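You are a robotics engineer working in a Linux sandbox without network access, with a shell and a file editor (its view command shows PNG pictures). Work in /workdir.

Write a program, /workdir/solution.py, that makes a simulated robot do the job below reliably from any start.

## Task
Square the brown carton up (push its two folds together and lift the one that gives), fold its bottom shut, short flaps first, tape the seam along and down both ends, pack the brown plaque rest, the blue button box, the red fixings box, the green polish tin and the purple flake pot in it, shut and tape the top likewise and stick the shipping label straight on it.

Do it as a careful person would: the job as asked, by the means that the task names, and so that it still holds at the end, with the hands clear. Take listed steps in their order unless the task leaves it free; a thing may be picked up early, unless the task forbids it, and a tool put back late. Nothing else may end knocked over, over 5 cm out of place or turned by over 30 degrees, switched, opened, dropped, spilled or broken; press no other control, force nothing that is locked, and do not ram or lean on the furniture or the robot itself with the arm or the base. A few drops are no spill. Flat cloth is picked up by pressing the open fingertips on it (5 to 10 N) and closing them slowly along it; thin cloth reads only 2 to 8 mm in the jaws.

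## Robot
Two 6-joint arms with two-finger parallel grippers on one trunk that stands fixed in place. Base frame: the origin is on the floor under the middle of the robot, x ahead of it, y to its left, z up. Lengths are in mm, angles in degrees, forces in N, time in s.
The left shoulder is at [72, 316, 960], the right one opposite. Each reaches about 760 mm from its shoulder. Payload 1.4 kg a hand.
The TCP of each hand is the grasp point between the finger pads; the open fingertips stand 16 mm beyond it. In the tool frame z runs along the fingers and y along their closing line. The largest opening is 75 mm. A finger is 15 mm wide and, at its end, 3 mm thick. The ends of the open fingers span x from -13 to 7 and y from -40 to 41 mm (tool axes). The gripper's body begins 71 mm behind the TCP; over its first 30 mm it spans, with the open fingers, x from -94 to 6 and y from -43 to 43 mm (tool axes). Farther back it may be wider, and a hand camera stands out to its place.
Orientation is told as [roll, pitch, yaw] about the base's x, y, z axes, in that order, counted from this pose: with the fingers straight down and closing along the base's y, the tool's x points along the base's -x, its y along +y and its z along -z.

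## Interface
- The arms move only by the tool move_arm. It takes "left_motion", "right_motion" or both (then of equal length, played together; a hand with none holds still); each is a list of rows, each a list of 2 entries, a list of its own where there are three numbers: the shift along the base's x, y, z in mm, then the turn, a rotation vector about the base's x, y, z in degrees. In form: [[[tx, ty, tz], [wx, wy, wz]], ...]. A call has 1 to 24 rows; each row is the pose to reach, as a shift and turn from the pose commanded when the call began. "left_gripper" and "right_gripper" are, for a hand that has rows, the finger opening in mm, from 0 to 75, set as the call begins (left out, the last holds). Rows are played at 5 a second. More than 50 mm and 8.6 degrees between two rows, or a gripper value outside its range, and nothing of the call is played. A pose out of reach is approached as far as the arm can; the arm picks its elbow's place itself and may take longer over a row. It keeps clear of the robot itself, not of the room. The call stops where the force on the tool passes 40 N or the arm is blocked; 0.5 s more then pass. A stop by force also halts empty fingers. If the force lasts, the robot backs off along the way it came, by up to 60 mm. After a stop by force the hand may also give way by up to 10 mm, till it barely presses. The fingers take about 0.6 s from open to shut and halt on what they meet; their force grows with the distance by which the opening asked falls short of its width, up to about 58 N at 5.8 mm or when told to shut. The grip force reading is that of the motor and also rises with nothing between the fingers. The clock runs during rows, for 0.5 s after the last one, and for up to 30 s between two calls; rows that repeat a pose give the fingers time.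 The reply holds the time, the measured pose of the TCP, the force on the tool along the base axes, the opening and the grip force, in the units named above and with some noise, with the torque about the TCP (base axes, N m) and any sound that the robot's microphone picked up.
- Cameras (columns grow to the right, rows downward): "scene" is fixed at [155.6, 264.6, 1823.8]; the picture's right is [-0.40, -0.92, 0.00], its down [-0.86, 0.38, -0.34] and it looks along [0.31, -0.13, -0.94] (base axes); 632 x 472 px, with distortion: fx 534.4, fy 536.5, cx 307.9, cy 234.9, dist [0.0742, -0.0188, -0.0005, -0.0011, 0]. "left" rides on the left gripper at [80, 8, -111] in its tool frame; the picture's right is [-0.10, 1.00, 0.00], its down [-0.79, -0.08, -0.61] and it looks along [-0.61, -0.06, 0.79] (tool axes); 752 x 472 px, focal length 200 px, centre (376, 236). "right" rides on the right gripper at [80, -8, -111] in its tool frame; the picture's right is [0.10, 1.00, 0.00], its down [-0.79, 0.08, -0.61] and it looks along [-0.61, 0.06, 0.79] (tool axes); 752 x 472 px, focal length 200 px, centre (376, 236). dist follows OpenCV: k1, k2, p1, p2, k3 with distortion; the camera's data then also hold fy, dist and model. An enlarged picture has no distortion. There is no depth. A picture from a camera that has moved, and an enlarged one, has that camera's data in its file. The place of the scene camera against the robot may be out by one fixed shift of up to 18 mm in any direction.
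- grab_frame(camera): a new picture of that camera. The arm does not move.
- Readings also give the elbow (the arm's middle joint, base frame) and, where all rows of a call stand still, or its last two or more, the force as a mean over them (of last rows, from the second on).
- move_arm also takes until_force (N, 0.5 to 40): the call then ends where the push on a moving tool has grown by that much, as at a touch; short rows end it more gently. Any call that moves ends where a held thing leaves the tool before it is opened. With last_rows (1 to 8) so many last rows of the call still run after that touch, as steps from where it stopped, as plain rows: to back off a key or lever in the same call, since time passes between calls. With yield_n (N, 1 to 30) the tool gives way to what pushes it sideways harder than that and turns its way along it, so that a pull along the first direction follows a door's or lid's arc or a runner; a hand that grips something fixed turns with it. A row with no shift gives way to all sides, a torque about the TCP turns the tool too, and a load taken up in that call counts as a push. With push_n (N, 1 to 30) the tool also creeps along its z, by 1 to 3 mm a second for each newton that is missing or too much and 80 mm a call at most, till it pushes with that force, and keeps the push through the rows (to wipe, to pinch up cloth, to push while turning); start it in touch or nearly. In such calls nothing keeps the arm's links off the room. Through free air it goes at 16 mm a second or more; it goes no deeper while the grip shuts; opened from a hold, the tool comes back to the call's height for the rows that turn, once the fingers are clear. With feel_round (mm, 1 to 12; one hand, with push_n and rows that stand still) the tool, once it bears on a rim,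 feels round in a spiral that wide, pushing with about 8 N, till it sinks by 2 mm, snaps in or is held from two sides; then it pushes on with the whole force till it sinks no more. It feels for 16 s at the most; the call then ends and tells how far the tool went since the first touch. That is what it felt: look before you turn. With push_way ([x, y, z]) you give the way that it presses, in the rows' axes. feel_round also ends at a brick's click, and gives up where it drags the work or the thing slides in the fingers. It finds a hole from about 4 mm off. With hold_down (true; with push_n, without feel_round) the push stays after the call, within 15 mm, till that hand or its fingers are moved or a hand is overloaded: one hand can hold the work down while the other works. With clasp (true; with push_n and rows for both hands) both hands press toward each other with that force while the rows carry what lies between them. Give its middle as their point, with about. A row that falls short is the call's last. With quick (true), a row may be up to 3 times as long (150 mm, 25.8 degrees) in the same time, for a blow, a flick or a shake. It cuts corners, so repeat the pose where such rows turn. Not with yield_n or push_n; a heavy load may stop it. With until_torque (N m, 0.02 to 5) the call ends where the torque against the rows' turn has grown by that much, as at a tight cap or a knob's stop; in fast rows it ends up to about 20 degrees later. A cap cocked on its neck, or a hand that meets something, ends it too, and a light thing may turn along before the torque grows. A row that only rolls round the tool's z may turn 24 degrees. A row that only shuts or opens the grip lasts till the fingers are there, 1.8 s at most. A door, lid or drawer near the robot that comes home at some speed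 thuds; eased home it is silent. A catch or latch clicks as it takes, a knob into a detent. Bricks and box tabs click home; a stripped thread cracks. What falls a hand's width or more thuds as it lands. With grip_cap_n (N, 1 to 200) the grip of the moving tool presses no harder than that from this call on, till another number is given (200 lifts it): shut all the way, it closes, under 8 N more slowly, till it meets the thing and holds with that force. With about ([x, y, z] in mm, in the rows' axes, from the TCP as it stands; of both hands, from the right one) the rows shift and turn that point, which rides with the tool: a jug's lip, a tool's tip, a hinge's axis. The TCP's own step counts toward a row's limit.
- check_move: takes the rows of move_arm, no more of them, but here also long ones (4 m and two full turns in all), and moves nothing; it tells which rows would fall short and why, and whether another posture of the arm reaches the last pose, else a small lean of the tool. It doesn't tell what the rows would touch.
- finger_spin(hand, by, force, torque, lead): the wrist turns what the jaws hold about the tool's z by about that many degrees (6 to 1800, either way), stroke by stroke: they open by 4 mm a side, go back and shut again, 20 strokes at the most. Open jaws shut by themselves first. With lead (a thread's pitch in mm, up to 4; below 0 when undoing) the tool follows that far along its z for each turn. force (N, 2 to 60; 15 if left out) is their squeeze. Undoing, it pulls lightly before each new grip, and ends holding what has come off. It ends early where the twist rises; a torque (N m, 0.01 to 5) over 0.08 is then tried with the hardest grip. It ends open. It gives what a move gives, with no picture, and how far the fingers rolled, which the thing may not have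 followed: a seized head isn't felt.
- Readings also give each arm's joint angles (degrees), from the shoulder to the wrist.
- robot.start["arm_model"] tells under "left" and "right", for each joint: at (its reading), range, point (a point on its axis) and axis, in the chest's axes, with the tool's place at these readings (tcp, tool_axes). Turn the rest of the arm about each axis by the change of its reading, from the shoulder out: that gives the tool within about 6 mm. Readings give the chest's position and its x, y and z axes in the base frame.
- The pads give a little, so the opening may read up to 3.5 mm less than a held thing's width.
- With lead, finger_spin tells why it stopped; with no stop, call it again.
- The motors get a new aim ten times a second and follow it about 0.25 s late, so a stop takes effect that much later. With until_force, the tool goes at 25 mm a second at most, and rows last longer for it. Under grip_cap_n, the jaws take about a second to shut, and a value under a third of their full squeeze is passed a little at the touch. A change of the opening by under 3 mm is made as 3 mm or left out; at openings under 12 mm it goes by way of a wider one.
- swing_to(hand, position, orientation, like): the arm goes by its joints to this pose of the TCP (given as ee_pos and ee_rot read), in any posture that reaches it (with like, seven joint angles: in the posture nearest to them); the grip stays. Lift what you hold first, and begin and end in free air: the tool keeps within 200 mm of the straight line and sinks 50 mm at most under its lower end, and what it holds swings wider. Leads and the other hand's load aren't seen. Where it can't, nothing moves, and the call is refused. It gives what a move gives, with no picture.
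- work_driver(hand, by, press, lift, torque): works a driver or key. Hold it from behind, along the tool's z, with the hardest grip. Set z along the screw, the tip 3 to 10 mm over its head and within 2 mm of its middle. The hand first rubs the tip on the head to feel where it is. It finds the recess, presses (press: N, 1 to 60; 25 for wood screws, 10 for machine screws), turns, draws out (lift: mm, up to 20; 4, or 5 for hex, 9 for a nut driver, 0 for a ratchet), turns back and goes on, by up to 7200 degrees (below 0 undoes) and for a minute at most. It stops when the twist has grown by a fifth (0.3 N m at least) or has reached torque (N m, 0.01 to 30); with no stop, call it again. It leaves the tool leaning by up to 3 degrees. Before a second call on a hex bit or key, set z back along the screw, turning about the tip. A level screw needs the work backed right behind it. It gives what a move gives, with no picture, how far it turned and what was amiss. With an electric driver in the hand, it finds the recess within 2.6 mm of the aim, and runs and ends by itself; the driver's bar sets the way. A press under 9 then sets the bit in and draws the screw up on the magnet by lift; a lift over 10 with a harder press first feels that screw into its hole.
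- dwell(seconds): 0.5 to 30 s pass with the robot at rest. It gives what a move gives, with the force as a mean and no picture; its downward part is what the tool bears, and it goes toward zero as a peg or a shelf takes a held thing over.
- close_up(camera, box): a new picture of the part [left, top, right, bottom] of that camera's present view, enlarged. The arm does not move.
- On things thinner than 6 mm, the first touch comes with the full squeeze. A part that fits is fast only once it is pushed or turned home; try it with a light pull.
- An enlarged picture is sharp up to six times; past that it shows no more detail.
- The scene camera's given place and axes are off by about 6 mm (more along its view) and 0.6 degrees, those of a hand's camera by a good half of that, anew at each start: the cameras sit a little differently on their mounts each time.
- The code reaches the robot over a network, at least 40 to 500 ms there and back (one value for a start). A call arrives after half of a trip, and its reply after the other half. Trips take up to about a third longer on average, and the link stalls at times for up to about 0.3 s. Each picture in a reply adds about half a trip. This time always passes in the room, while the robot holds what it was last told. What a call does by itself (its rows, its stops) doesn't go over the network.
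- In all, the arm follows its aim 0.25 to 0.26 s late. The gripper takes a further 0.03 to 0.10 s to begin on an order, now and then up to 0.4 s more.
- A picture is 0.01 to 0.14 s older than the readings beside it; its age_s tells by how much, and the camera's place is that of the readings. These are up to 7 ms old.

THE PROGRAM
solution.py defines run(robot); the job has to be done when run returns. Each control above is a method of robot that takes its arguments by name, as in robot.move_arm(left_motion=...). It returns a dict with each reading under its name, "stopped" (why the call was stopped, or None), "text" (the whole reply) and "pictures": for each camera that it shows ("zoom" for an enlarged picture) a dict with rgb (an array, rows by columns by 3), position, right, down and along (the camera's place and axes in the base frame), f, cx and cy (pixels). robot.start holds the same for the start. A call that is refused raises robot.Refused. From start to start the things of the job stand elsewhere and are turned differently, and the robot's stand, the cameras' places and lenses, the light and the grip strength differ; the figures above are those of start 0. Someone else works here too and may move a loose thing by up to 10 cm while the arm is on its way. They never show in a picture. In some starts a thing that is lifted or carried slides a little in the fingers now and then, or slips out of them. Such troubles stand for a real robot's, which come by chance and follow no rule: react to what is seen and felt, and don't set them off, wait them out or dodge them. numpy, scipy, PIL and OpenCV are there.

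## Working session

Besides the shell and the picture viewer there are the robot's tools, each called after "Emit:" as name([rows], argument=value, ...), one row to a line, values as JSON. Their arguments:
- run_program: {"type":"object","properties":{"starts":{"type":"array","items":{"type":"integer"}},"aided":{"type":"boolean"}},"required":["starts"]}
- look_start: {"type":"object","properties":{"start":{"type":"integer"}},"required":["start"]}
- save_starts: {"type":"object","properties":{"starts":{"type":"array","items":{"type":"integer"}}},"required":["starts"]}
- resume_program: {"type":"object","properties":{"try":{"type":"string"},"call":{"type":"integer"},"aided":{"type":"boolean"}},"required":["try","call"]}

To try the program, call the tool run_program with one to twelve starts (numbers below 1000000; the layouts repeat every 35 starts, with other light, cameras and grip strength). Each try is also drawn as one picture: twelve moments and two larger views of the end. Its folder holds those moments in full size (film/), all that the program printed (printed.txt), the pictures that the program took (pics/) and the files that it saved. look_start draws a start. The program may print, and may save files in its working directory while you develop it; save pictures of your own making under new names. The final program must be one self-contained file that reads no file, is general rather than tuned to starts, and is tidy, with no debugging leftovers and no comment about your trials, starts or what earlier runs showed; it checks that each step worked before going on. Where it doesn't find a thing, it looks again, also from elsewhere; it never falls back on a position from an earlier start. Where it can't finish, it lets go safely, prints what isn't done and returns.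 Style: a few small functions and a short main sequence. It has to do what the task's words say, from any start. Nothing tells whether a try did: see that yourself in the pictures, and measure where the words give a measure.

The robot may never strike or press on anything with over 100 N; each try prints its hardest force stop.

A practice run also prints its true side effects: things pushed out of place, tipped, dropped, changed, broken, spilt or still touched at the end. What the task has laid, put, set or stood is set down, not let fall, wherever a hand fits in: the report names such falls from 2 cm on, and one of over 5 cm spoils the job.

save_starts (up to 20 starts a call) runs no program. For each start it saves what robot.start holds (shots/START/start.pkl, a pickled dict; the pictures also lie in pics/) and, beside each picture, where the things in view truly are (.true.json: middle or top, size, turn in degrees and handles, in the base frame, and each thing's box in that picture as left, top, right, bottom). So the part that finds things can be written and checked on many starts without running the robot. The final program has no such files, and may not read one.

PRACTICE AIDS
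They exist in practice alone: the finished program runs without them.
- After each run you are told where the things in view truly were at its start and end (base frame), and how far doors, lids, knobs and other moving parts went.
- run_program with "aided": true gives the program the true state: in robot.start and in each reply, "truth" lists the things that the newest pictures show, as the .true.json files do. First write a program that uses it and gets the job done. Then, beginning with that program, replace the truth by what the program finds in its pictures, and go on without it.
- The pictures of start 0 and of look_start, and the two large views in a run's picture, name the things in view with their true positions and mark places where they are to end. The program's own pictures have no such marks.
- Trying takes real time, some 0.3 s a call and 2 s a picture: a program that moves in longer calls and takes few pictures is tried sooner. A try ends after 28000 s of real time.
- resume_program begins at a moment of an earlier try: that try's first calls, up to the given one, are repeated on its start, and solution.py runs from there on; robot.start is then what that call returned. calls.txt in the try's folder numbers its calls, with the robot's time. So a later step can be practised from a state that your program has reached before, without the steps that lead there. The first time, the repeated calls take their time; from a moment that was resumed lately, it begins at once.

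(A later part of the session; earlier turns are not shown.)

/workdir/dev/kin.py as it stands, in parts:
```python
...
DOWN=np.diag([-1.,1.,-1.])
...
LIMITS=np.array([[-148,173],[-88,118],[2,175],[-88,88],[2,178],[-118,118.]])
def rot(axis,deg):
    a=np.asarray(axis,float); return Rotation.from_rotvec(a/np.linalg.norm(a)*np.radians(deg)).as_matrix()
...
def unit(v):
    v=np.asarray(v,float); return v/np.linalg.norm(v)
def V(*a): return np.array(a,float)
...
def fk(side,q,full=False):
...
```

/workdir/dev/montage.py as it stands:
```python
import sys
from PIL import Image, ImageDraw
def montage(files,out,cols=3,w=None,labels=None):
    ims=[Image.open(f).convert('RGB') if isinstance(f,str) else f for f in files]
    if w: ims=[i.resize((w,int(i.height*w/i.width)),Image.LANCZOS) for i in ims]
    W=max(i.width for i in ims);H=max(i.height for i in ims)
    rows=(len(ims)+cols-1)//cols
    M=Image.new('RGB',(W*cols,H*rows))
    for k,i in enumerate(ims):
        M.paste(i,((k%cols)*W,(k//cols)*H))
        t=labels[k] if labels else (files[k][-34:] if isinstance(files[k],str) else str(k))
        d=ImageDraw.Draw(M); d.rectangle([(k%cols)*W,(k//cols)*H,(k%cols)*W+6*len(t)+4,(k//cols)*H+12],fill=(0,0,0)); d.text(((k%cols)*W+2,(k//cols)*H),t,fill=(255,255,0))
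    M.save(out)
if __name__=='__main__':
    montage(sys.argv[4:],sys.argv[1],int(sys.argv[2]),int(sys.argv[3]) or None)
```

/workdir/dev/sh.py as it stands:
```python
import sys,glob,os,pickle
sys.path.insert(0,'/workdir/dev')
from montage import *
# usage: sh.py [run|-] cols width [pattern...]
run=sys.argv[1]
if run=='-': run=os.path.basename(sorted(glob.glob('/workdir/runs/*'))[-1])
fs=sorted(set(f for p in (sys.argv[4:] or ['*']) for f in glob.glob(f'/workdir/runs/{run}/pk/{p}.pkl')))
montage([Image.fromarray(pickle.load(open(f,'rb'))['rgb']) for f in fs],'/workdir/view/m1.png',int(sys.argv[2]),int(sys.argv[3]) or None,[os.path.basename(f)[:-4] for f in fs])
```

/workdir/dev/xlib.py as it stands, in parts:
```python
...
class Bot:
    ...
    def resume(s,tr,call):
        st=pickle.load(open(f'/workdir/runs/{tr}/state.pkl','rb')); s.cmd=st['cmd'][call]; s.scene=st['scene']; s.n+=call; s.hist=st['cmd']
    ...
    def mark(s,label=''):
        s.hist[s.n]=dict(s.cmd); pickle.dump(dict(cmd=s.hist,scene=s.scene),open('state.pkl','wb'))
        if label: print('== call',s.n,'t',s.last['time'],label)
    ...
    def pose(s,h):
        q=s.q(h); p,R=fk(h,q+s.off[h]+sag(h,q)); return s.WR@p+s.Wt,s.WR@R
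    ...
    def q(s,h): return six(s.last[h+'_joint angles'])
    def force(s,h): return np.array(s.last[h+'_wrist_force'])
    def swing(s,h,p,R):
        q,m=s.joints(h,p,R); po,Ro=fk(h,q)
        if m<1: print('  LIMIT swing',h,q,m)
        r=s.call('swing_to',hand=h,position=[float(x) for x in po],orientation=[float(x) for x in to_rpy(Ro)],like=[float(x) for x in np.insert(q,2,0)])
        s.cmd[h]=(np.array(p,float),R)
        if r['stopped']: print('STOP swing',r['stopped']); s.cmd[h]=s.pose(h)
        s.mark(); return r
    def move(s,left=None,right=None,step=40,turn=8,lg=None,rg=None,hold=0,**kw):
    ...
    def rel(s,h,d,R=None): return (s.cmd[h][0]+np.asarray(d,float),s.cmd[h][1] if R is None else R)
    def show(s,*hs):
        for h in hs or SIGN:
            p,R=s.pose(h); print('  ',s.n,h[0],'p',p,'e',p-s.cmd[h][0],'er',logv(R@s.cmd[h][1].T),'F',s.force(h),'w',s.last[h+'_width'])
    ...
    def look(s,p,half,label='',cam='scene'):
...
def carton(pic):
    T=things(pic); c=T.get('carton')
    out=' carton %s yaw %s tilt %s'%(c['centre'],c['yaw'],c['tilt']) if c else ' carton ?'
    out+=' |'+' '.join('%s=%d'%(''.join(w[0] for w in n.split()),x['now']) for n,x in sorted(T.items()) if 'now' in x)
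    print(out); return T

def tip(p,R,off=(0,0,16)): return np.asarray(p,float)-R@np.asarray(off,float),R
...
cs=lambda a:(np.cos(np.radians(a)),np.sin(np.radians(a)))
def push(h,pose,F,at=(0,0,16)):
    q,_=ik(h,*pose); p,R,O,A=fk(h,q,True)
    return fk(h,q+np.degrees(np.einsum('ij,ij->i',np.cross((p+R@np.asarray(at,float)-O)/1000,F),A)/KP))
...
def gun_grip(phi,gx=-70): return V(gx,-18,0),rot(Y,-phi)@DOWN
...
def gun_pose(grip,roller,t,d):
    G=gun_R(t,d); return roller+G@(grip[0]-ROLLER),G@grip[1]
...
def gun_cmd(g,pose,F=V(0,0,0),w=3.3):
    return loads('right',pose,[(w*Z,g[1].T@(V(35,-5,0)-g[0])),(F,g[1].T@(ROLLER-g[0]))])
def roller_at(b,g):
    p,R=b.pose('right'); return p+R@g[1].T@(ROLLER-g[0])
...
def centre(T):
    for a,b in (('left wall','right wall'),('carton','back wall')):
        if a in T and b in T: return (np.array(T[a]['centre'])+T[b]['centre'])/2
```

```bash
cd /workdir; ./L; python dev/sh.py - 4 450
```

```text
/workdir/runs/034_start29
   80 l p [428.1 136.2 998.9] e [ 5.7 -0.1 -5.1] er [1.4 0.3 2.1] F [ 3.2 -0.2  0.3] w 0.0
   80 r p [ 460.6 -138.  1001.6] e [ 2.4  0.2 -2.5] er [-1.4  0.3 -2.1] F [ 2.2 -0.2  0.4] w 0.0
   82 l p [394.9  77.8 890.8] e [ 3.6 -2.2 -1.7] er [ 0.4 -0.2  1.1] F [ 2.8 -1.5 -1.3] w 74.9
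   82 r p [ 420.6 -175.5  892.9] e [1.9 4.5 0.4] er [ 0.3 -0.1 -0.9] F [-2.9  2.3  0.3] w 74.9
 carton [427.0, -134.0, 876.0] yaw 6.0 tilt 90 |bbf=52 btf=-1 bw=87 fbf=52 ftf=0 lbf=88 lw=92 rbf=88
[415. -48. 934.] 6.0
   84 l p [406.5 -17.9 943.6] e [ 2.4 -7.9  9.4] er [-2.6 -1.  -1. ] F [-3.4  6.4  6.5] w 0.0
   84 r p [410.  -77.6 944.2] e [0.6 6.7 7.2] er [ 2.6 -0.7  1.2] F [-1.7 -4.6 10.1] w 0.0
   88 l p [379.2 -49.7 934.7] e [ 0.2 -7.  22.9] er [-4.8 -1.2 -2.4] F [-1.4  1.7 10.7] w 0.0
   88 r p [486.9 -79.3 941. ] e [6.5 7.2 5.5] er [ 1.9 -2.4  0.1] F [-2.  -0.9  5.2] w 0.0
 carton [466.0, -138.0, 876.0] yaw 7.0 tilt 90 |bbf=90 bw=87 fbf=90 lbf=90 ltf=0 lw=92 rbf=90 rw=92
 carton [466.0, -138.0, 876.0] yaw 7.0 tilt 90 |bbf=90 btf=0 bw=87 fbf=90 lbf=90 ltf=0 lw=92 rbf=90
   94 l p [379.1 -50.  934.5] e [ 0.1 -7.4 22.7] er [-5.1 -1.3 -2.5] F [-1.2  1.7 11.1] w 0.0
   94 r p [ 467.4 -309.5  788.8] e [-1.6  1.1  2.8] er [0.3 0.1 0.5] F [2.3 1.1 3.4] w 22.0
== call 96 t 198.3 gun
  LIMIT right (array([ 10.9,  58.1,  24.2,  71.5,  20. , 101.5]), np.float64(-15.783358526976844))
   99 r p [ 553.9  -34.3 1105.7] e [ 7.9 -0.4 -8.3] er [-3.1 -4.8 -1.3] F [ 2.3  1.4 -3.3] w 22.0
[176.   -7.9 -24. ]
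 carton [466.0, -138.0, 876.0] yaw 7.0 tilt 90 |bbf=90 bw=87 fbf=90 lbf=90 ltf=0 lw=92 rbf=90
== call 100 t 204.2 at wall
  LIMIT right (array([ 11.2,  53.4,  33.5,  68.4,  19.6, 102.6]), np.float64(-6.51558878777589))
  NOTE 101 ['heard: rip']
   101 l p [374.8 -50.8 935.3] e [-4.2 -8.2 23.6] er [-5.4 -0.4 -3.2] F [-2.5  1.   9.8] w 0.0
   101 r p [ 542.4  -33.7 1095.3] e [ 12.9  -0.8 -16.2] er [-3.5 -9.9 -0.8] F [ 7.8  0.6 -4.9] w 22.0
[164.5  -6.5 -34.3]
 carton [457.0, -143.0, 877.0] yaw 6.0 tilt 90 |bbf=90 bw=88 fbf=90 lbf=90 ltf=0 lw=92 rbf=90
  LIMIT right (array([ 11.7,  50.3,  40.1,  69.7,  18.3, 105.4]), np.float64(0.10089506141864746))
   103 l p [371.2 -50.1 934.4] e [-7.8 -7.4 22.6] er [-5.4  0.7 -3.8] F [-5.2  0.3 10.1] w 0.0
   103 r p [ 539.2  -31.6 1094.3] e [ 14.5  -0.8 -15.1] er [ -3.7 -13.6  -0.6] F [13.  -0.4 -3.4] w 22.0
[157.   -4.1 -36.2]
 carton [451.0, -144.0, 876.0] yaw 5.0 tilt 90 |bbf=90 bw=88 fbf=90 lbf=90 ltf=0 lw=92 rbf=90
  NOTE 105 ['heard: snap, rip']
   105 l p [369.9 -50.5 934.6] e [-9.1 -7.9 22.8] er [-5.5  0.9 -4. ] F [-4.4  0.6 10.5] w 0.0
   105 r p [ 354.2  -56.9 1096. ] e [ 7.2 -1.2  2.9] er [-0.4 -6.6 -0.6] F [ 3.9 -1.8  1.9] w 22.0
[ 61.2 -10.3   5.3]
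 carton [449.0, -144.0, 876.0] yaw 5.0 tilt 90 |bbf=90 bw=88 fbf=90 lbf=90 ltf=0 lw=91 rbf=90
== call 106 t 213.9 top
09:32:18
```

View /workdir/view/m1.png

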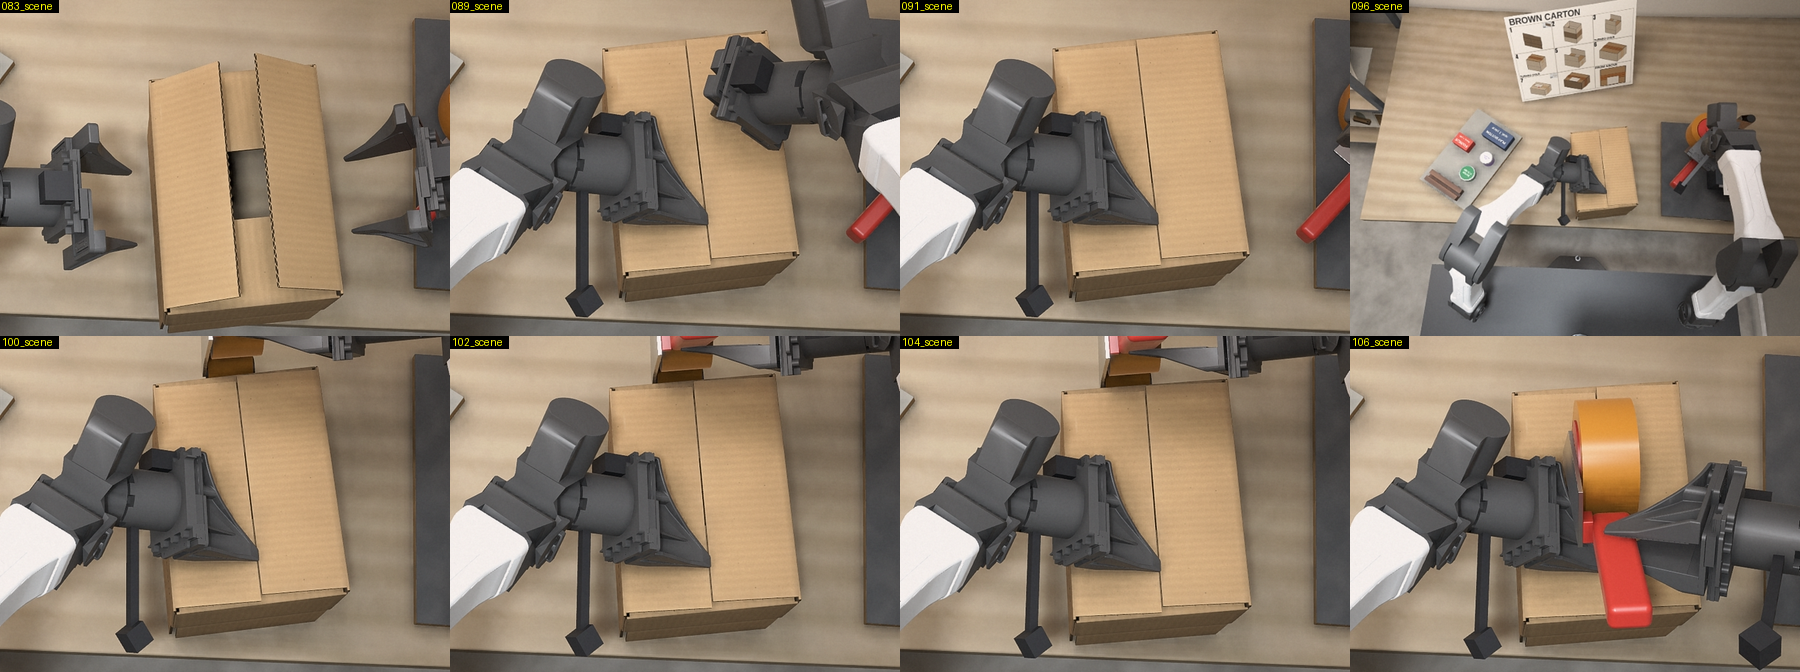

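```bash
cd /workdir; cat >> dev/xlib.py <<'EOF'
def peek(b,h,eye,at,q0=None):
    """pose that puts the hand camera near eye with at in view and the fingers high"""
    from scipy.optimize import minimize
    def cost(q):
        p,R=fk(h,q); cam=p+R@V(80,0,-111); return 3e3*(1-unit(at-cam)@R@unit([-.1,0,1]))+((cam-eye)**2).sum()*.3+max(0,800-p[2])**2
    lim=np.c_[LIMITS[:,0]+6,LIMITS[:,1]-6]; lim[2,0]=45
    r=min((minimize(cost,q,bounds=lim) for q in (V(20,40,60,30,40,0),V(20,40,60,30,40,90),V(20,40,60,30,40,-90))),key=lambda r:r.fun); return fk(h,r.x)
EOF
cat > solution.py <<'EOF'
import sys; sys.path.insert(0,'/workdir/dev')
from xlib import *
def run(robot):
    b=Bot(robot,29); b.resume('034_start29',106)
    see=lambda l='': carton(b.look(V(460,-30,930),170,l))
    c=V(440,-58,932); Rc=rot(Z,5); t=-Rc@X; g=gun_grip(20,-55)
    W=lambda s,z,d,F=V(0,0,0): gun_cmd(g,gun_pose(g,c+s*t+z*Z,t,d),F)
    b.look(c-40*t+20*Z,90,cam='left')
    b.move(left=[b.rel('left',V(0,20,50)),b.rel('left',V(0,200,80))]); see()
    b.swing('left',*peek(b,'left',V(640,230,900),V(560,-50,890))); b.look(V(540,-50,910),120,cam='left')
    b.move(right=W(40,12,-45,-6*Z),step=10); b.show('right'); T=see(); b.look(V(540,-50,910),120,cam='left'); print(list(T))
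    b.move(right=W(40,60,-45),step=10); b.show('right'); T=see(); b.look(V(500,-50,930),150,cam='left')
EOF
```

```text
(no output)
```

Emit:
resume_program(try="034_start29", call=106, aided=true)

```text
start 29: the program ran to its end; ended at 225 s after 11 calls; force stops 0; side effects: pk gun is still touched; picture: runs/035_start29/film.png
truly, at the start (base frame, mm): brown carton middle [428.0, 80.0, 742.0], turned -85.0 degrees; brown plaque rest middle [417.0, 469.0, 767.0], turned 58.0 degrees; brown carton inside top [383.0, 76.0, 828.0], turned -85.0 degrees; blue button box middle [598.0, 305.0, 769.0], turned 58.0 degrees; red fixings box middle [570.0, 422.0, 770.0], turned 58.0 degrees; green polish tin middle [460.0, 396.0, 766.0], turned 58.0 degrees; purple flake pot middle [512.0, 334.0, 774.0], turned 58.0 degrees; shipping label middle [463.0, -480.0, 830.0], turned -92.0 degrees; label feeder middle [489.0, -481.0, 792.0], turned -92.0 degrees; packing board middle [510.0, -410.0, 747.0], turned -92.0 degrees; red tape gun middle [511.0, -325.0, 784.0], turned -2.0 degrees; brown carton right bottom flap middle [357.0, -133.0, 745.0], turned to -0.0 degrees (shut 90.0, open 0.0); brown carton back bottom flap middle [350.0, -98.0, 752.0], turned to 0.0 degrees (shut 90.0, open 0.0); brown carton right wall middle [447.0, -125.0, 745.0], turned to 2.0 degrees (shut 90.0, open 0.0); brown carton back wall middle [444.0, -89.0, 752.0], turned to 178.0 degrees (shut 90.0, open 0.0); order board middle [522.0, 392.0, 747.0], turned 58.0 degrees
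truly, at the end (base frame, mm): brown carton middle [449.0, -141.0, 876.0], turned 5.0 degrees; brown plaque rest middle [417.0, 469.0, 767.0], turned 58.0 degrees; brown carton inside top [442.0, -54.0, 921.0], turned 5.0 degrees; blue button box middle [598.0, 305.0, 769.0], turned 58.0 degrees; red fixings box middle [570.0, 422.0, 770.0], turned 58.0 degrees; green polish tin middle [460.0, 396.0, 766.0], turned 58.0 degrees; purple flake pot middle [512.0, 334.0, 774.0], turned 58.0 degrees; shipping label middle [463.0, -480.0, 830.0], turned -92.0 degrees; red tape gun middle [331.0, -62.0, 1123.0], turned 5.0 degrees; brown carton right wall middle [560.0, -44.0, 876.0], turned to 91.8 degrees (shut 90.0, open 0.0); brown carton right bottom flap middle [518.0, -49.0, 923.0], turned to 90.0 degrees (shut 90.0, open 0.0); brown carton back wall middle [429.0, 32.0, 876.0], turned to 88.2 degrees (shut 90.0, open 0.0); brown carton back bottom flap middle [433.0, -11.0, 927.0], turned to 90.2 degrees (shut 90.0, open 0.0); brown carton right top flap middle [560.0, -45.0, 787.0], turned to -0.0 degrees (shut 90.0, open 0.0); brown carton left bottom flap middle [360.0, -59.0, 923.0], turned to 90.0 degrees (shut 90.0, open 0.0); brown carton back top flap middle [429.0, 30.0, 783.0], turned to 2.2 degrees (shut 90.0, open 0.0)
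truly, parts that move: brown carton right bottom flap turns from 90 (shut) to 0 (open) degrees: -0 at the start, -0 to 90 on the way, 90 at the end; brown carton back bottom flap turns from 90 (shut) to 0 (open) degrees: 0 at the start, 0 to 90.3 on the way, 90.2 at the end; brown carton right wall turns from 90 (shut) to 0 (open) degrees: 2 at the start, 2 to 91.8 on the way, 91.8 at the end; brown carton back wall turns from 90 (shut) to 0 (open) degrees: 178 at the start, 87.9 to 178 on the way, 88.2 at the end; brown carton front bottom flap turns from 90 (shut) to 0 (open) degrees: 90.2 at the start, 52.8 to 90.3 on the way, 90.1 at the end; brown carton left bottom flap turns from 90 (shut) to 0 (open) degrees: 90 at the start, 88 to 90.1 on the way, 90 at the end; brown carton left wall turns from 90 (shut) to 0 (open) degrees: 89.3 at the start, 89.2 to 92.1 on the way, 91.8 at the end; brown carton front top flap turns from 90 (shut) to 0 (open) degrees: -1.2 at the start, -1.2 to 3.3 on the way, 3.3 at the end
```

```bash
cd /workdir; ./L; python dev/sh.py - 4 450
```

```text
/workdir/runs/035_start29
 carton [449.0, -140.0, 876.0] yaw 5.0 tilt 90 |bbf=90 btf=2 bw=88 fbf=90 lbf=90 lw=91 rbf=90
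  NOTE 112 ['heard: rip']
   112 r p [ 284.2  -71.  1097.8] e [2.1 1.4 5.7] er [ 0.5 -6.   1.3] F [2.5 0.2 2.5] w 22.0
 carton [449.0, -141.0, 876.0] yaw 5.0 tilt 90 |bbf=90 bw=88 fbf=90 lbf=90 lw=91 rbf=90 rw=91
['carton', 'brown plaque rest', 'inside', 'blue button box', 'red fixings box', 'green polish tin', 'purple flake pot', 'shipping label', 'red tape gun', 'right wall', 'right bottom flap', 'back wall', 'left bottom flap', 'back bottom flap', 'left wall', 'front bottom flap']
  NOTE 115 ['heard: rip']
   115 r p [ 284.2  -72.8 1152.9] e [  4.8  -1.  -10.3] er [-1.5  4.  -2.1] F [-0.1  0.7 -6. ] w 22.0
 carton [449.0, -141.0, 876.0] yaw 5.0 tilt 90 |bbf=90 btf=2 bw=88 fbf=90 lbf=90 rbf=90 rw=91
09:35:29
```

View /workdir/view/m1.png

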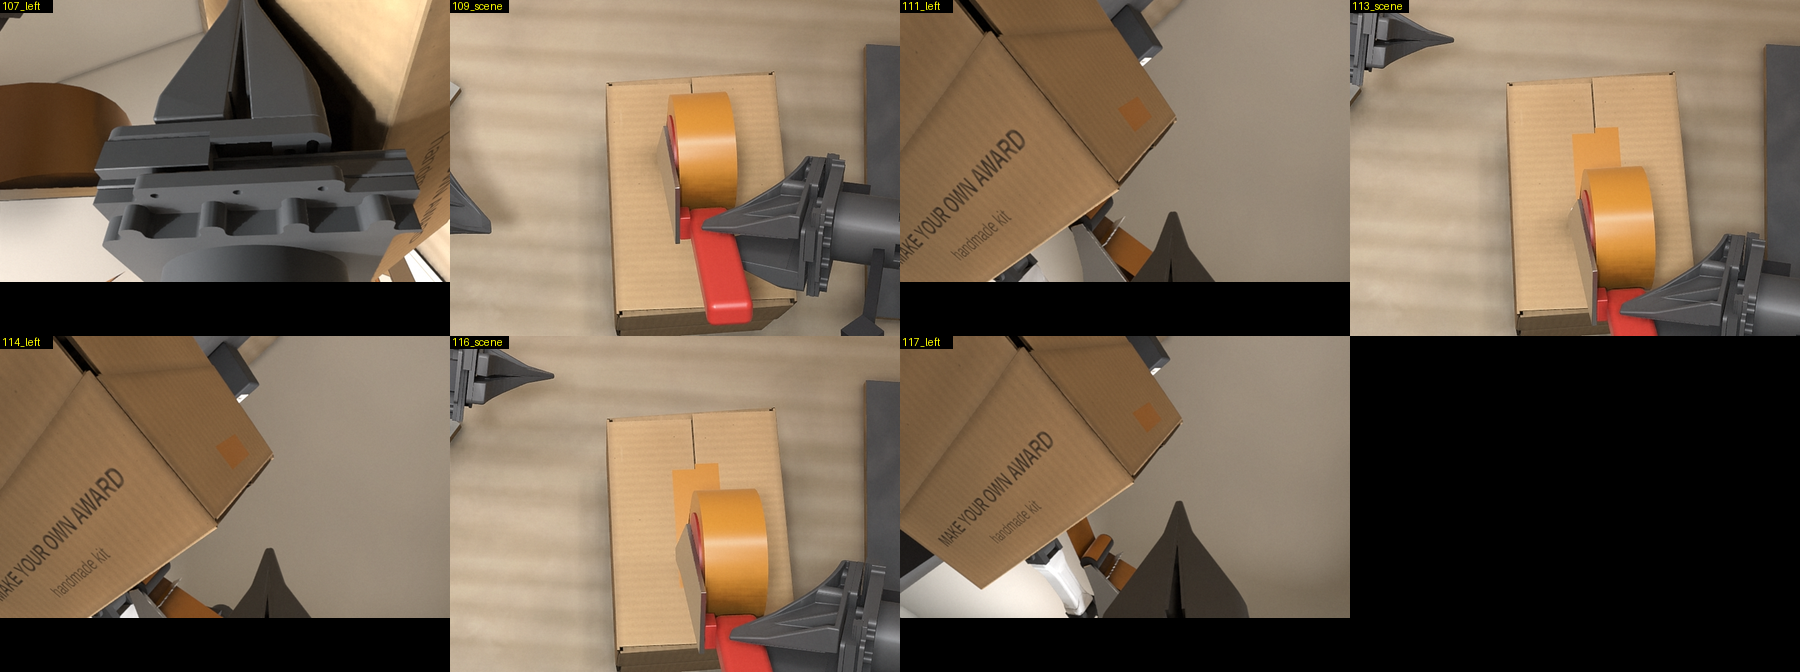

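```bash
cd /workdir
cat > solution.py <<'EOF'
import sys; sys.path.insert(0,'/workdir/dev')
from xlib import *
def run(robot):
    b=Bot(robot,29); b.resume('035_start29',114)
    see=lambda l='': carton(b.look(V(400,-50,930),170,l))
    c=V(439,-54,930); Rc=rot(Z,5); t=-Rc@X; g=gun_grip(20,-55)
    W=lambda s,z,d,F=V(0,0,0): gun_cmd(g,gun_pose(g,c+s*t+z*Z,t,d),F)
    RL=Rc@rot(Z,20)@rot(X,-60)@DOWN
    b.swing('left',*tip(c+Rc@V(60,110,60),RL)); b.move(left=[tip(c+Rc@V(60,40,30),RL),push('left',tip(c+Rc@V(60,40,3),RL),-8*Z)])
    def go(*a,step=10):
        b.move(right=W(*a),step=step,turn=4); print(a,Rc.T@(roller_at(b,g)-c),b.force('right'),b.q('right'))
    go(110,12,-50,-4*Z); go(125,12,-50,-3*Z); go(134,8,-50,-2*Z-2*t); see()
    for z in (0,-15,-30,-50): go(136,z,-55,-3*t,step=5)
    see(); b.mark('down')
    for d in (-45,-35,-25,-15): go(136,-50,d,-3*t)
    see()
    for s in (150,170,200): go(s,-50,-15)
    see(); b.look(c+123*t-30*Z,100,cam='left')
EOF
```

```text
(no output)
```

Emit:
resume_program(try="035_start29", call=114, aided=true)

```text
start 29: the program ran to its end; ended at 248 s after 21 calls; force stops 0; side effects: pk gun is still touched; carton back bottom is still touched; picture: runs/036_start29/film.png
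truly, at the start (base frame, mm): brown carton middle [428.0, 80.0, 742.0], turned -85.0 degrees; brown plaque rest middle [417.0, 469.0, 767.0], turned 58.0 degrees; brown carton inside top [383.0, 76.0, 828.0], turned -85.0 degrees; blue button box middle [598.0, 305.0, 769.0], turned 58.0 degrees; red fixings box middle [570.0, 422.0, 770.0], turned 58.0 degrees; green polish tin middle [460.0, 396.0, 766.0], turned 58.0 degrees; purple flake pot middle [512.0, 334.0, 774.0], turned 58.0 degrees; shipping label middle [463.0, -480.0, 830.0], turned -92.0 degrees; label feeder middle [489.0, -481.0, 792.0], turned -92.0 degrees; packing board middle [510.0, -410.0, 747.0], turned -92.0 degrees; red tape gun middle [511.0, -325.0, 784.0], turned -2.0 degrees; brown carton right bottom flap middle [357.0, -133.0, 745.0], turned to -0.0 degrees (shut 90.0, open 0.0); brown carton back bottom flap middle [350.0, -98.0, 752.0], turned to 0.0 degrees (shut 90.0, open 0.0); brown carton right wall middle [447.0, -125.0, 745.0], turned to 2.0 degrees (shut 90.0, open 0.0); brown carton back wall middle [444.0, -89.0, 752.0], turned to 178.0 degrees (shut 90.0, open 0.0); order board middle [522.0, 392.0, 747.0], turned 58.0 degrees
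truly, at the end (base frame, mm): brown carton middle [451.0, -149.0, 876.0], turned 4.0 degrees; brown plaque rest middle [417.0, 469.0, 767.0], turned 58.0 degrees; brown carton inside top [445.0, -62.0, 921.0], turned 4.0 degrees; blue button box middle [598.0, 305.0, 769.0], turned 58.0 degrees; red fixings box middle [570.0, 422.0, 770.0], turned 58.0 degrees; green polish tin middle [460.0, 396.0, 766.0], turned 58.0 degrees; purple flake pot middle [512.0, 334.0, 774.0], turned 58.0 degrees; shipping label middle [463.0, -480.0, 830.0], turned -92.0 degrees; brown carton back bottom flap middle [436.0, -19.0, 927.0], turned to 90.3 degrees (shut 90.0, open 0.0); brown carton right bottom flap middle [521.0, -58.0, 923.0], turned to 90.0 degrees (shut 90.0, open 0.0); brown carton back wall middle [433.0, 24.0, 876.0], turned to 88.2 degrees (shut 90.0, open 0.0); red tape gun middle [245.0, -66.0, 1029.0], turned 8.0 degrees; brown carton front bottom flap middle [448.0, -105.0, 927.0], turned to 90.0 degrees (shut 90.0, open 0.0); brown carton left bottom flap middle [364.0, -67.0, 923.0], turned to 90.0 degrees (shut 90.0, open 0.0); brown carton back top flap middle [433.0, 26.0, 783.0], turned to -2.7 degrees (shut 90.0, open 0.0); brown carton left wall middle [321.0, -71.0, 876.0], turned to 91.8 degrees (shut 90.0, open 0.0)
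truly, parts that move: brown carton right bottom flap turns from 90 (shut) to 0 (open) degrees: -0 at the start, -0 to 90 on the way, 90 at the end; brown carton back bottom flap turns from 90 (shut) to 0 (open) degrees: 0 at the start, 0 to 90.3 on the way, 90.3 at the end; brown carton right wall turns from 90 (shut) to 0 (open) degrees: 2 at the start, 2 to 91.8 on the way, 91.8 at the end; brown carton back wall turns from 90 (shut) to 0 (open) degrees: 178 at the start, 88.2 to 178 on the way, 88.2 at the end; brown carton left bottom flap turns from 90 (shut) to 0 (open) degrees: 90 at the start, 90 to 90 on the way, 90 at the end; brown carton left wall turns from 90 (shut) to 0 (open) degrees: 91.8 at the start, 91.8 to 91.8 on the way, 91.8 at the end; brown carton front bottom flap turns from 90 (shut) to 0 (open) degrees: 90.1 at the start, 90 to 90.1 on the way, 90 at the end; brown carton left top flap turns from 90 (shut) to 0 (open) degrees: 0.3 at the start, 0.3 to 0.3 on the way, 0.3 at the end
```

```bash
cd /workdir; ./L; python dev/sh.py - 3 500
```

```text
/workdir/runs/036_start29
  NOTE 117 ['heard: rip']
(110, 12, -50, array([-0., -0., -4.])) [-108.6   -0.1   10.8] [ 1.1 -1.6  2. ] [ 20.8 -44.8 153.2   5.8  33.6 106.4]
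(125, 12, -50, array([-0., -0., -3.])) [-130.3   -1.5    3.5] [ 0.  -0.1 -2.2] [ 22.3 -49.5 154.1  10.5  34.9 108.4]
(134, 8, -50, array([ 2. ,  0.2, -2. ])) [-135.9   -7.8   -1.7] [ 0.8 -1.1 -2.2] [ 23.4 -53.  155.6  12.   37.6 109.3]
 carton [449.0, -149.0, 876.0] yaw 5.0 tilt 90 |bbf=90 btf=-3 bw=88 fbf=90 lbf=90 rbf=90 rw=91
(136, 0, -55, array([ 3. ,  0.3, -0. ])) [-130.2   -8.     5.1] [-0.3 -1.1 -2.3] [ 25.3 -60.1 161.7   6.9  40.3 107.6]
(136, -15, -55, array([ 3. ,  0.3, -0. ])) [-126.8   -1.6    2.7] [-2.7  0.2  0. ] [ 25.8 -59.9 164.9   1.3  39.8 107.3]
(136, -30, -55, array([ 3. ,  0.3, -0. ])) [-132.    -3.4  -25.6] [-1.3 -0.9 -2.4] [ 26.5 -59.  168.5  -0.9  40.7 107.4]
(136, -50, -55, array([ 3. ,  0.3, -0. ])) [-132.2   -6.5  -48.9] [-1.  -1.6 -2.5] [ 26.3 -57.2 172.7  -6.1  41.1 107.5]
 carton [449.0, -149.0, 876.0] yaw 5.0 tilt 90 |bbf=90 btf=-3 bw=88 fbf=90 lbf=90 rbf=90 rw=91
== call 125 t 236.1 down
(136, -50, -45, array([ 3. ,  0.3, -0. ])) [-130.    -2.9  -47.2] [-3.6  0.5 -6.4] [ 22.6 -46.3 164.2  -3.   36.1 110.8]
  NOTE 127 ['heard: snap']
(136, -50, -35, array([ 3. ,  0.3, -0. ])) [-130.3   -2.8  -45.3] [-4.4  0.3 -5.8] [ 19.2 -36.3 153.8   5.9  31.5 111.8]
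(136, -50, -25, array([ 3. ,  0.3, -0. ])) [-132.4    0.4  -45.2] [-4.1  0.8 -6.7] [ 16.8 -25.6 143.6  14.4  27.3 113. ]
(136, -50, -15, array([ 3. ,  0.3, -0. ])) [-134.9    6.5  -38.8] [-6.9  0.1 -1.2] [ 15.  -15.4 132.9  24.   22.9 113.5]
 carton [451.0, -148.0, 876.0] yaw 4.0 tilt 90 |bbf=90 btf=-2 bw=88 fbf=90 lbf=90 rbf=90 rw=91
(150, -50, -15) [-147.4   -0.3  -47.6] [ 2.6 -0.8 -3.6] [ 15.7 -18.7 135.9  24.4  25.3 114. ]
(170, -50, -15) [-167.8    0.   -47.3] [ 2.2 -1.5 -3.4] [ 16.6 -23.8 139.3  24.9  25.6 115.4]
  LIMIT right (array([ 18.6, -32.6, 143.9,  24.1,  25.6, 118.6]), np.float64(-0.63740988441063))
(200, -50, -15) [-197.8   -1.5  -47.2] [ 1.3 -0.5 -3.9] [ 18.  -32.3 144.   26.5  26.5 117.9]
 carton [451.0, -149.0, 876.0] yaw 4.0 tilt 90 |bbf=90 btf=-2 bw=88 fbf=90 lbf=90 rbf=90 rw=91
09:38:40
```

View /workdir/view/m1.png

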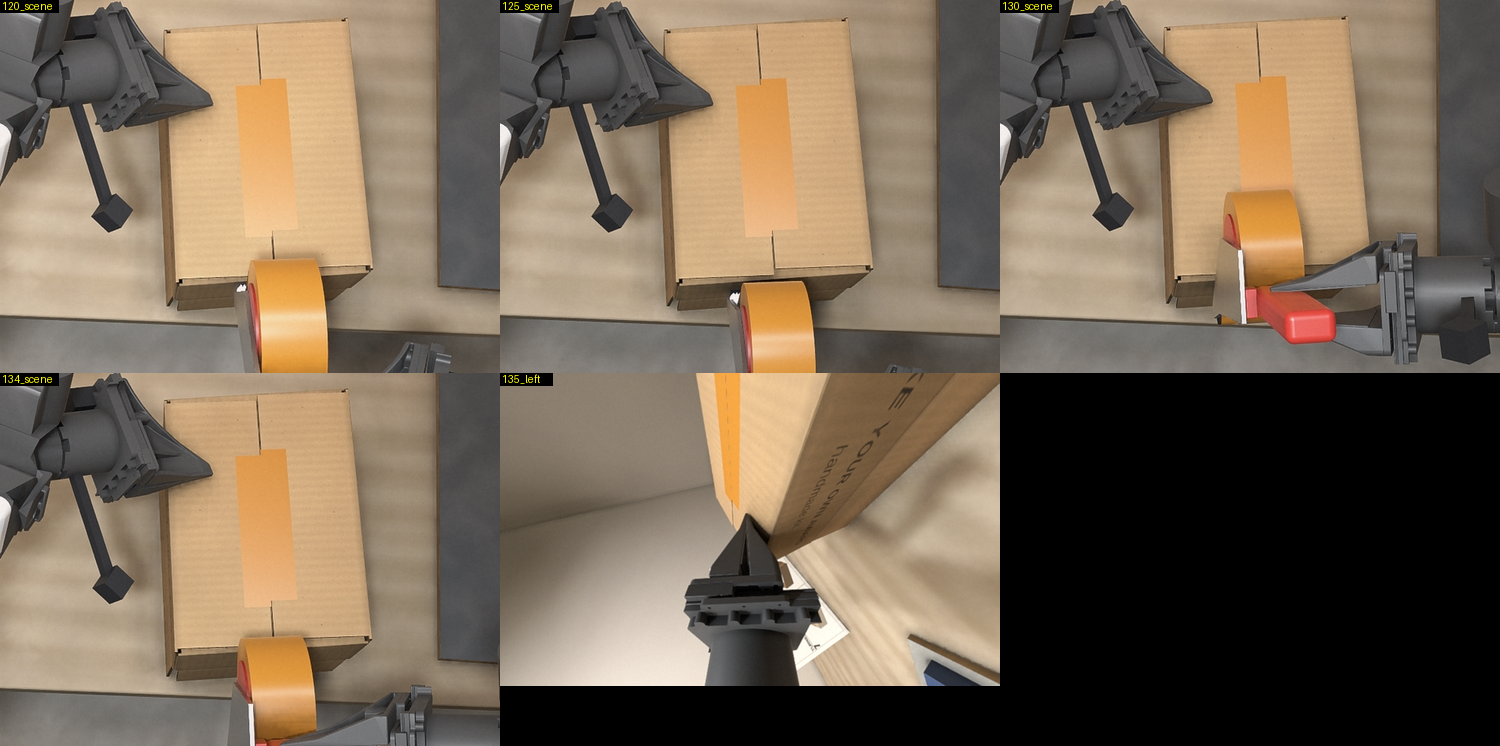

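```bash
cd /workdir; cat > solution.py <<'EOF'
import sys; sys.path.insert(0,'/workdir/dev')
from xlib import *
def run(robot):
    b=Bot(robot,29); b.resume('034_start29',96)
    see=lambda l='': carton(b.look(V(420,-50,930),170,l))
    g=gun_grip(20,-55)
    b.move(left=b.rel('left',V(-55,0,0)),step=10,hold=2); T=see(); c=centre(T); c[2]=930; Rc=rot(Z,T['carton']['yaw']); t=-Rc@X; print(c)
    p,RL=b.pose('left'); p=p+RL@V(0,0,16); L=lambda F: push('left',tip(p,RL),-12*Z-(F@t)*t*.7); print(Rc.T@(p-c))
    W=lambda s,z,d,F=V(0,0,0): gun_cmd(g,gun_pose(g,c+s*t+z*Z,t,d),F,3.7)
    def go(P,step=10,left=True):
        b.move(right=[W(*a) for a in P],left=[L(a[3]) for a in P] if left else None,step=step,turn=4); print(P[-1][:3],Rc.T@(roller_at(b,g)-c),b.force('right'),b.force('left'))
    b.swing('right',*gun_cmd(g,gun_pose(g,V(560,-230,950),rot(Z,-15)@t,-45)))
    b.move(right=W(-160,30,-40)); go([(-146,-45,-5,0*t)],15); see(); b.mark('at wall')
    N=8
    go([(-135,-45,-5,N*t)],5); see()
    for z in (-30,-15,0): go([(-135,z,-5,N*t)],5)
    for a in (30,60,90): go([(-123-12*cs(a)[0],12*cs(a)[1],-5-a/4,N*(t*cs(a)[0]-Z*cs(a)[1]))],5)
    for s in (-100,-70,-40): go([(s,12,-40,-N*Z)])
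    see(); b.mark('top')
    b.move(left=[b.rel('left',V(0,20,60)),b.rel('left',V(0,200,90))])
    b.swing('left',*peek(b,'left',V(640,200,900),V(540,-50,890)))
    go([(50,12,-45,-N*Z)],left=False); see(); b.look(V(540,-50,910),120,cam='left'); b.mark('mid')
EOF
```

```text
(no output)
```

Emit:
resume_program(try="034_start29", call=96, aided=true)

```text
start 29: the program ran to its end; ended at 231 s after 23 calls; force stops 0; side effects: pk gun is still touched; carton left is still touched; carton does not stay where it was left; picture: runs/037_start29/film.png
truly, at the start (base frame, mm): brown carton middle [428.0, 80.0, 742.0], turned -85.0 degrees; brown plaque rest middle [417.0, 469.0, 767.0], turned 58.0 degrees; brown carton inside top [383.0, 76.0, 828.0], turned -85.0 degrees; blue button box middle [598.0, 305.0, 769.0], turned 58.0 degrees; red fixings box middle [570.0, 422.0, 770.0], turned 58.0 degrees; green polish tin middle [460.0, 396.0, 766.0], turned 58.0 degrees; purple flake pot middle [512.0, 334.0, 774.0], turned 58.0 degrees; shipping label middle [463.0, -480.0, 830.0], turned -92.0 degrees; label feeder middle [489.0, -481.0, 792.0], turned -92.0 degrees; packing board middle [510.0, -410.0, 747.0], turned -92.0 degrees; red tape gun middle [511.0, -325.0, 784.0], turned -2.0 degrees; brown carton right bottom flap middle [357.0, -133.0, 745.0], turned to -0.0 degrees (shut 90.0, open 0.0); brown carton back bottom flap middle [350.0, -98.0, 752.0], turned to 0.0 degrees (shut 90.0, open 0.0); brown carton right wall middle [447.0, -125.0, 745.0], turned to 2.0 degrees (shut 90.0, open 0.0); brown carton back wall middle [444.0, -89.0, 752.0], turned to 178.0 degrees (shut 90.0, open 0.0); order board middle [522.0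, 392.0, 747.0], turned 58.0 degrees
truly, at the end (base frame, mm): brown carton middle [277.0, -149.0, 892.0], turned -2.0 degrees; brown plaque rest middle [417.0, 469.0, 767.0], turned 58.0 degrees; brown carton inside top [266.0, -62.0, 935.0], turned -2.0 degrees; blue button box middle [598.0, 305.0, 769.0], turned 58.0 degrees; red fixings box middle [570.0, 422.0, 770.0], turned 58.0 degrees; green polish tin middle [460.0, 396.0, 766.0], turned 58.0 degrees; purple flake pot middle [512.0, 334.0, 774.0], turned 58.0 degrees; shipping label middle [463.0, -480.0, 830.0], turned -92.0 degrees; red tape gun middle [342.0, -71.0, 1068.0], turned 0.0 degrees; brown carton right bottom flap middle [336.0, -67.0, 962.0], turned to 89.7 degrees (shut 90.0, open 0.0); brown carton front bottom flap middle [262.0, -106.0, 941.0], turned to 88.5 degrees (shut 90.0, open 0.0); brown carton back bottom flap middle [259.0, -18.0, 939.0], turned to 89.9 degrees (shut 90.0, open 0.0); brown carton right wall middle [392.0, -67.0, 931.0], turned to 92.1 degrees (shut 90.0, open 0.0); brown carton left bottom flap middle [187.0, -57.0, 911.0], turned to 89.7 degrees (shut 90.0, open 0.0); brown carton back wall middle [277.0, 25.0, 892.0], turned to 87.9 degrees (shut 90.0, open 0.0); brown carton right top flap middle [421.0, -67.0, 846.0], turned to 0.1 degrees (shut 90.0, open 0.0)
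truly, parts that move: brown carton right bottom flap turns from 90 (shut) to 0 (open) degrees: -0 at the start, -0 to 90 on the way, 89.7 at the end; brown carton back bottom flap turns from 90 (shut) to 0 (open) degrees: 0 at the start, 0 to 90.3 on the way, 89.9 at the end; brown carton right wall turns from 90 (shut) to 0 (open) degrees: 2 at the start, 2 to 92.1 on the way, 92.1 at the end; brown carton back wall turns from 90 (shut) to 0 (open) degrees: 178 at the start, 87.9 to 178 on the way, 87.9 at the end; brown carton front bottom flap turns from 90 (shut) to 0 (open) degrees: 90.2 at the start, 52.8 to 90.3 on the way, 88.5 at the end; brown carton left bottom flap turns from 90 (shut) to 0 (open) degrees: 90 at the start, 88 to 90.1 on the way, 89.7 at the end; brown carton left wall turns from 90 (shut) to 0 (open) degrees: 89.3 at the start, 89.2 to 92.1 on the way, 92.1 at the end; brown carton front top flap turns from 90 (shut) to 0 (open) degrees: -1.2 at the start, -1.2 to 3.3 on the way, 3.3 at the end
```

```bash
cd /workdir; ./L; python dev/sh.py - 3 500
```

```text
/workdir/runs/037_start29
 carton [444.0, -138.0, 892.0] yaw 8.0 tilt 90 |bbf=90 bw=87 fbf=90 lbf=90 ltf=0 lw=92 rbf=90
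[428.5 -53.  930. ]
[-83.9  -3.3   2.3]
  LIMIT right (array([10.5, 66.6, 13.6, 86.7, 18.4, 95.5]), np.float64(-26.448511082565524))
(-146, -45, -5) [135.3  -8.  -54. ] [ 0.   0.4 -3.1] [ 0.8  2.7 18.6]
 carton [449.0, -136.0, 887.0] yaw 12.0 tilt 90 |bbf=90 bw=87 fbf=89 lbf=90 ltf=0 lw=92 rbf=90
== call 102 t 207.3 at wall
  LIMIT right (array([10.7, 66.6, 13.6, 88.4, 18.2, 96.4]), np.float64(-26.446854576581487))
(-135, -45, -5) [118.7  -3.6 -64.6] [13.6  0.9 -4.7] [-5.7  0.4 15.4]
 carton [435.0, -144.0, 876.0] yaw 7.0 tilt 90 |bbf=90 bw=87 fbf=89 lbf=90 ltf=0 lw=92 rbf=90
  LIMIT right (array([ 11.3,  66.4,  13.6,  95.7,  17.3, 100.3]), np.float64(-26.439729917292212))
(-135, -30, -5) [118.   -1.5 -54.2] [11.6  0.6 -6.8] [-2.3 -1.  15.7]
  LIMIT right (array([ 11.3,  65. ,  13.6,  97.1,  17.3, 100.3]), np.float64(-26.43805617601203))
  NOTE 106 ['heard: rip']
(-135, -15, -5) [115.9  -1.6 -41. ] [13.3  1.6 -4.1] [-4.1 -1.9 15.4]
  LIMIT right (array([ 11.3,  63.6,  13.6,  98.5,  17.3, 100.3]), np.float64(-26.43632348176587))
  NOTE 107 ['heard: rip']
(-135, 0, -5) [109.1  -2.  -30.3] [15.4  0.9 -4.7] [-5.  -0.8 15.1]
  LIMIT right (array([11.4, 61.6, 13.6, 93.3, 19.5, 99.8]), np.float64(-26.44073483680296))
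  NOTE 108 ['heard: rip']
(np.float64(-133.39230484541326), np.float64(5.999999999999999), -12.5) [111.6  -3.3 -15.1] [ 2.5  0.1 -5.2] [-3.2  0.6 12.9]
  LIMIT right (array([11.3, 53.5, 29.5, 82.7, 20.3, 99.4]), np.float64(-10.509211693447654))
(np.float64(-129.0), np.float64(10.392304845413264), -20.0) [120.4 -10.3 -20.5] [ 9.1  0.  -1.5] [-0.6  1.8 15.4]
(np.float64(-123.0), np.float64(12.0), -27.5) [122.8 -17.1 -22.6] [ 7.8  0.7 -2.4] [ 1.1  2.1 16.2]
(-100, 12, -40) [117.6 -21.9 -11. ] [ 9.4  1.3 -1.8] [-1.1  1.  16.5]
  NOTE 112 ['heard: rip']
(-70, 12, -40) [105.8 -30.3   0.6] [12.4  1.1 -3.1] [-2.7 -0.9 16.2]
(-40, 12, -40) [ 91.4 -38.4   7.3] [14.8 -0.7 -3.4] [-6.1 -1.  19.3]
 carton [403.0, -157.0, 885.0] yaw 1.0 tilt 90 |bbf=90 bw=88 fbf=89 lbf=90 ltf=0 lw=91 rbf=90
== call 114 t 223.3 top
  NOTE 115 ['heard: rip, snap']
(50, 12, -45) [-12.9 -28.8  10.1] [10.8  0.3  1.1] [ 2.7  1.3 -0.3]
 carton [277.0, -149.0, 892.0] yaw -2.0 tilt 89 |bbf=89 bw=87 fbf=88 lbf=89 rbf=89 rtf=0 rw=92
== call 119 t 230.6 mid
09:42:02
```

View /workdir/view/m1.png

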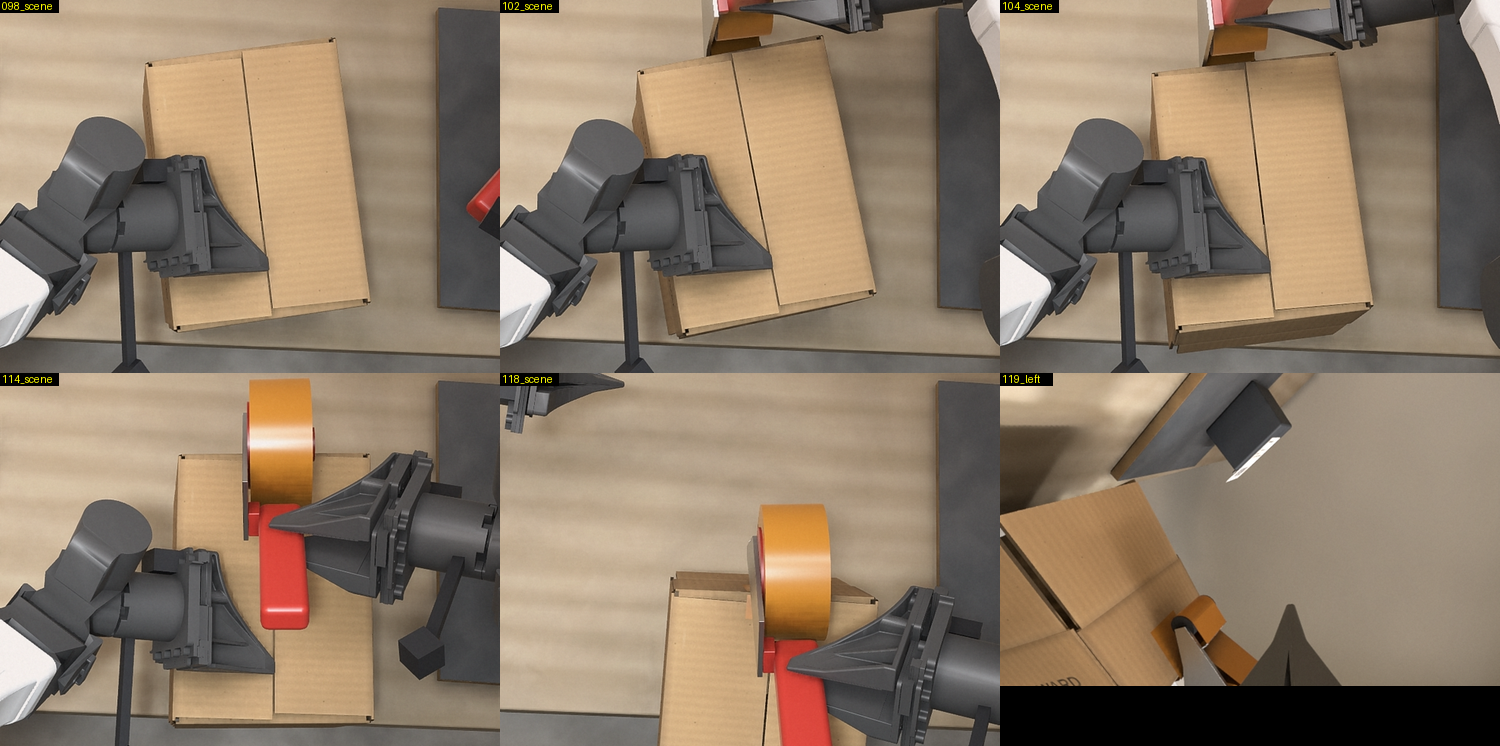

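```bash
cd /workdir; cat > solution.py <<'EOF'
import sys; sys.path.insert(0,'/workdir/dev')
from xlib import *
def run(robot):
    b=Bot(robot,29); b.resume('034_start29',96)
    see=lambda l='': carton(b.look(V(450,-50,930),150,l))
    g=gun_grip(20,-55); c=V(453,-52,929); Rc=rot(Z,7); t=-Rc@X
    W=lambda s,z,d,N=0,y=0: gun_cmd(g,gun_pose(g,c+s*t+z*Z+y*Rc@Y,t,d),-N*Z,3.7)
    def go(*a,step=10):
        r=b.move(right=W(*a),step=step,turn=4); print(a,Rc.T@(roller_at(b,g)-c),b.force('right'))
    b.swing('right',*gun_cmd(g,gun_pose(g,V(560,-230,980),rot(Z,-15)@t,-45)))
    go(-112,50,-55,step=30); go(-112,16,-55)
    for i,N in enumerate((0,1,2,3,4,5)): go(-112+10*i,12,-55,N)
    for i,N in enumerate((4,3,2,1,0)): go(-50+10*i,12,-55,N)
    see()
    go(0,12,-55,6); go(15,12,-55,6); see()
    for z in (30,50,70,90,110,130): go(15,z,-55)
    go(15,130,-55,0,-90,step=30); see()
EOF
```

```text
(no output)
```

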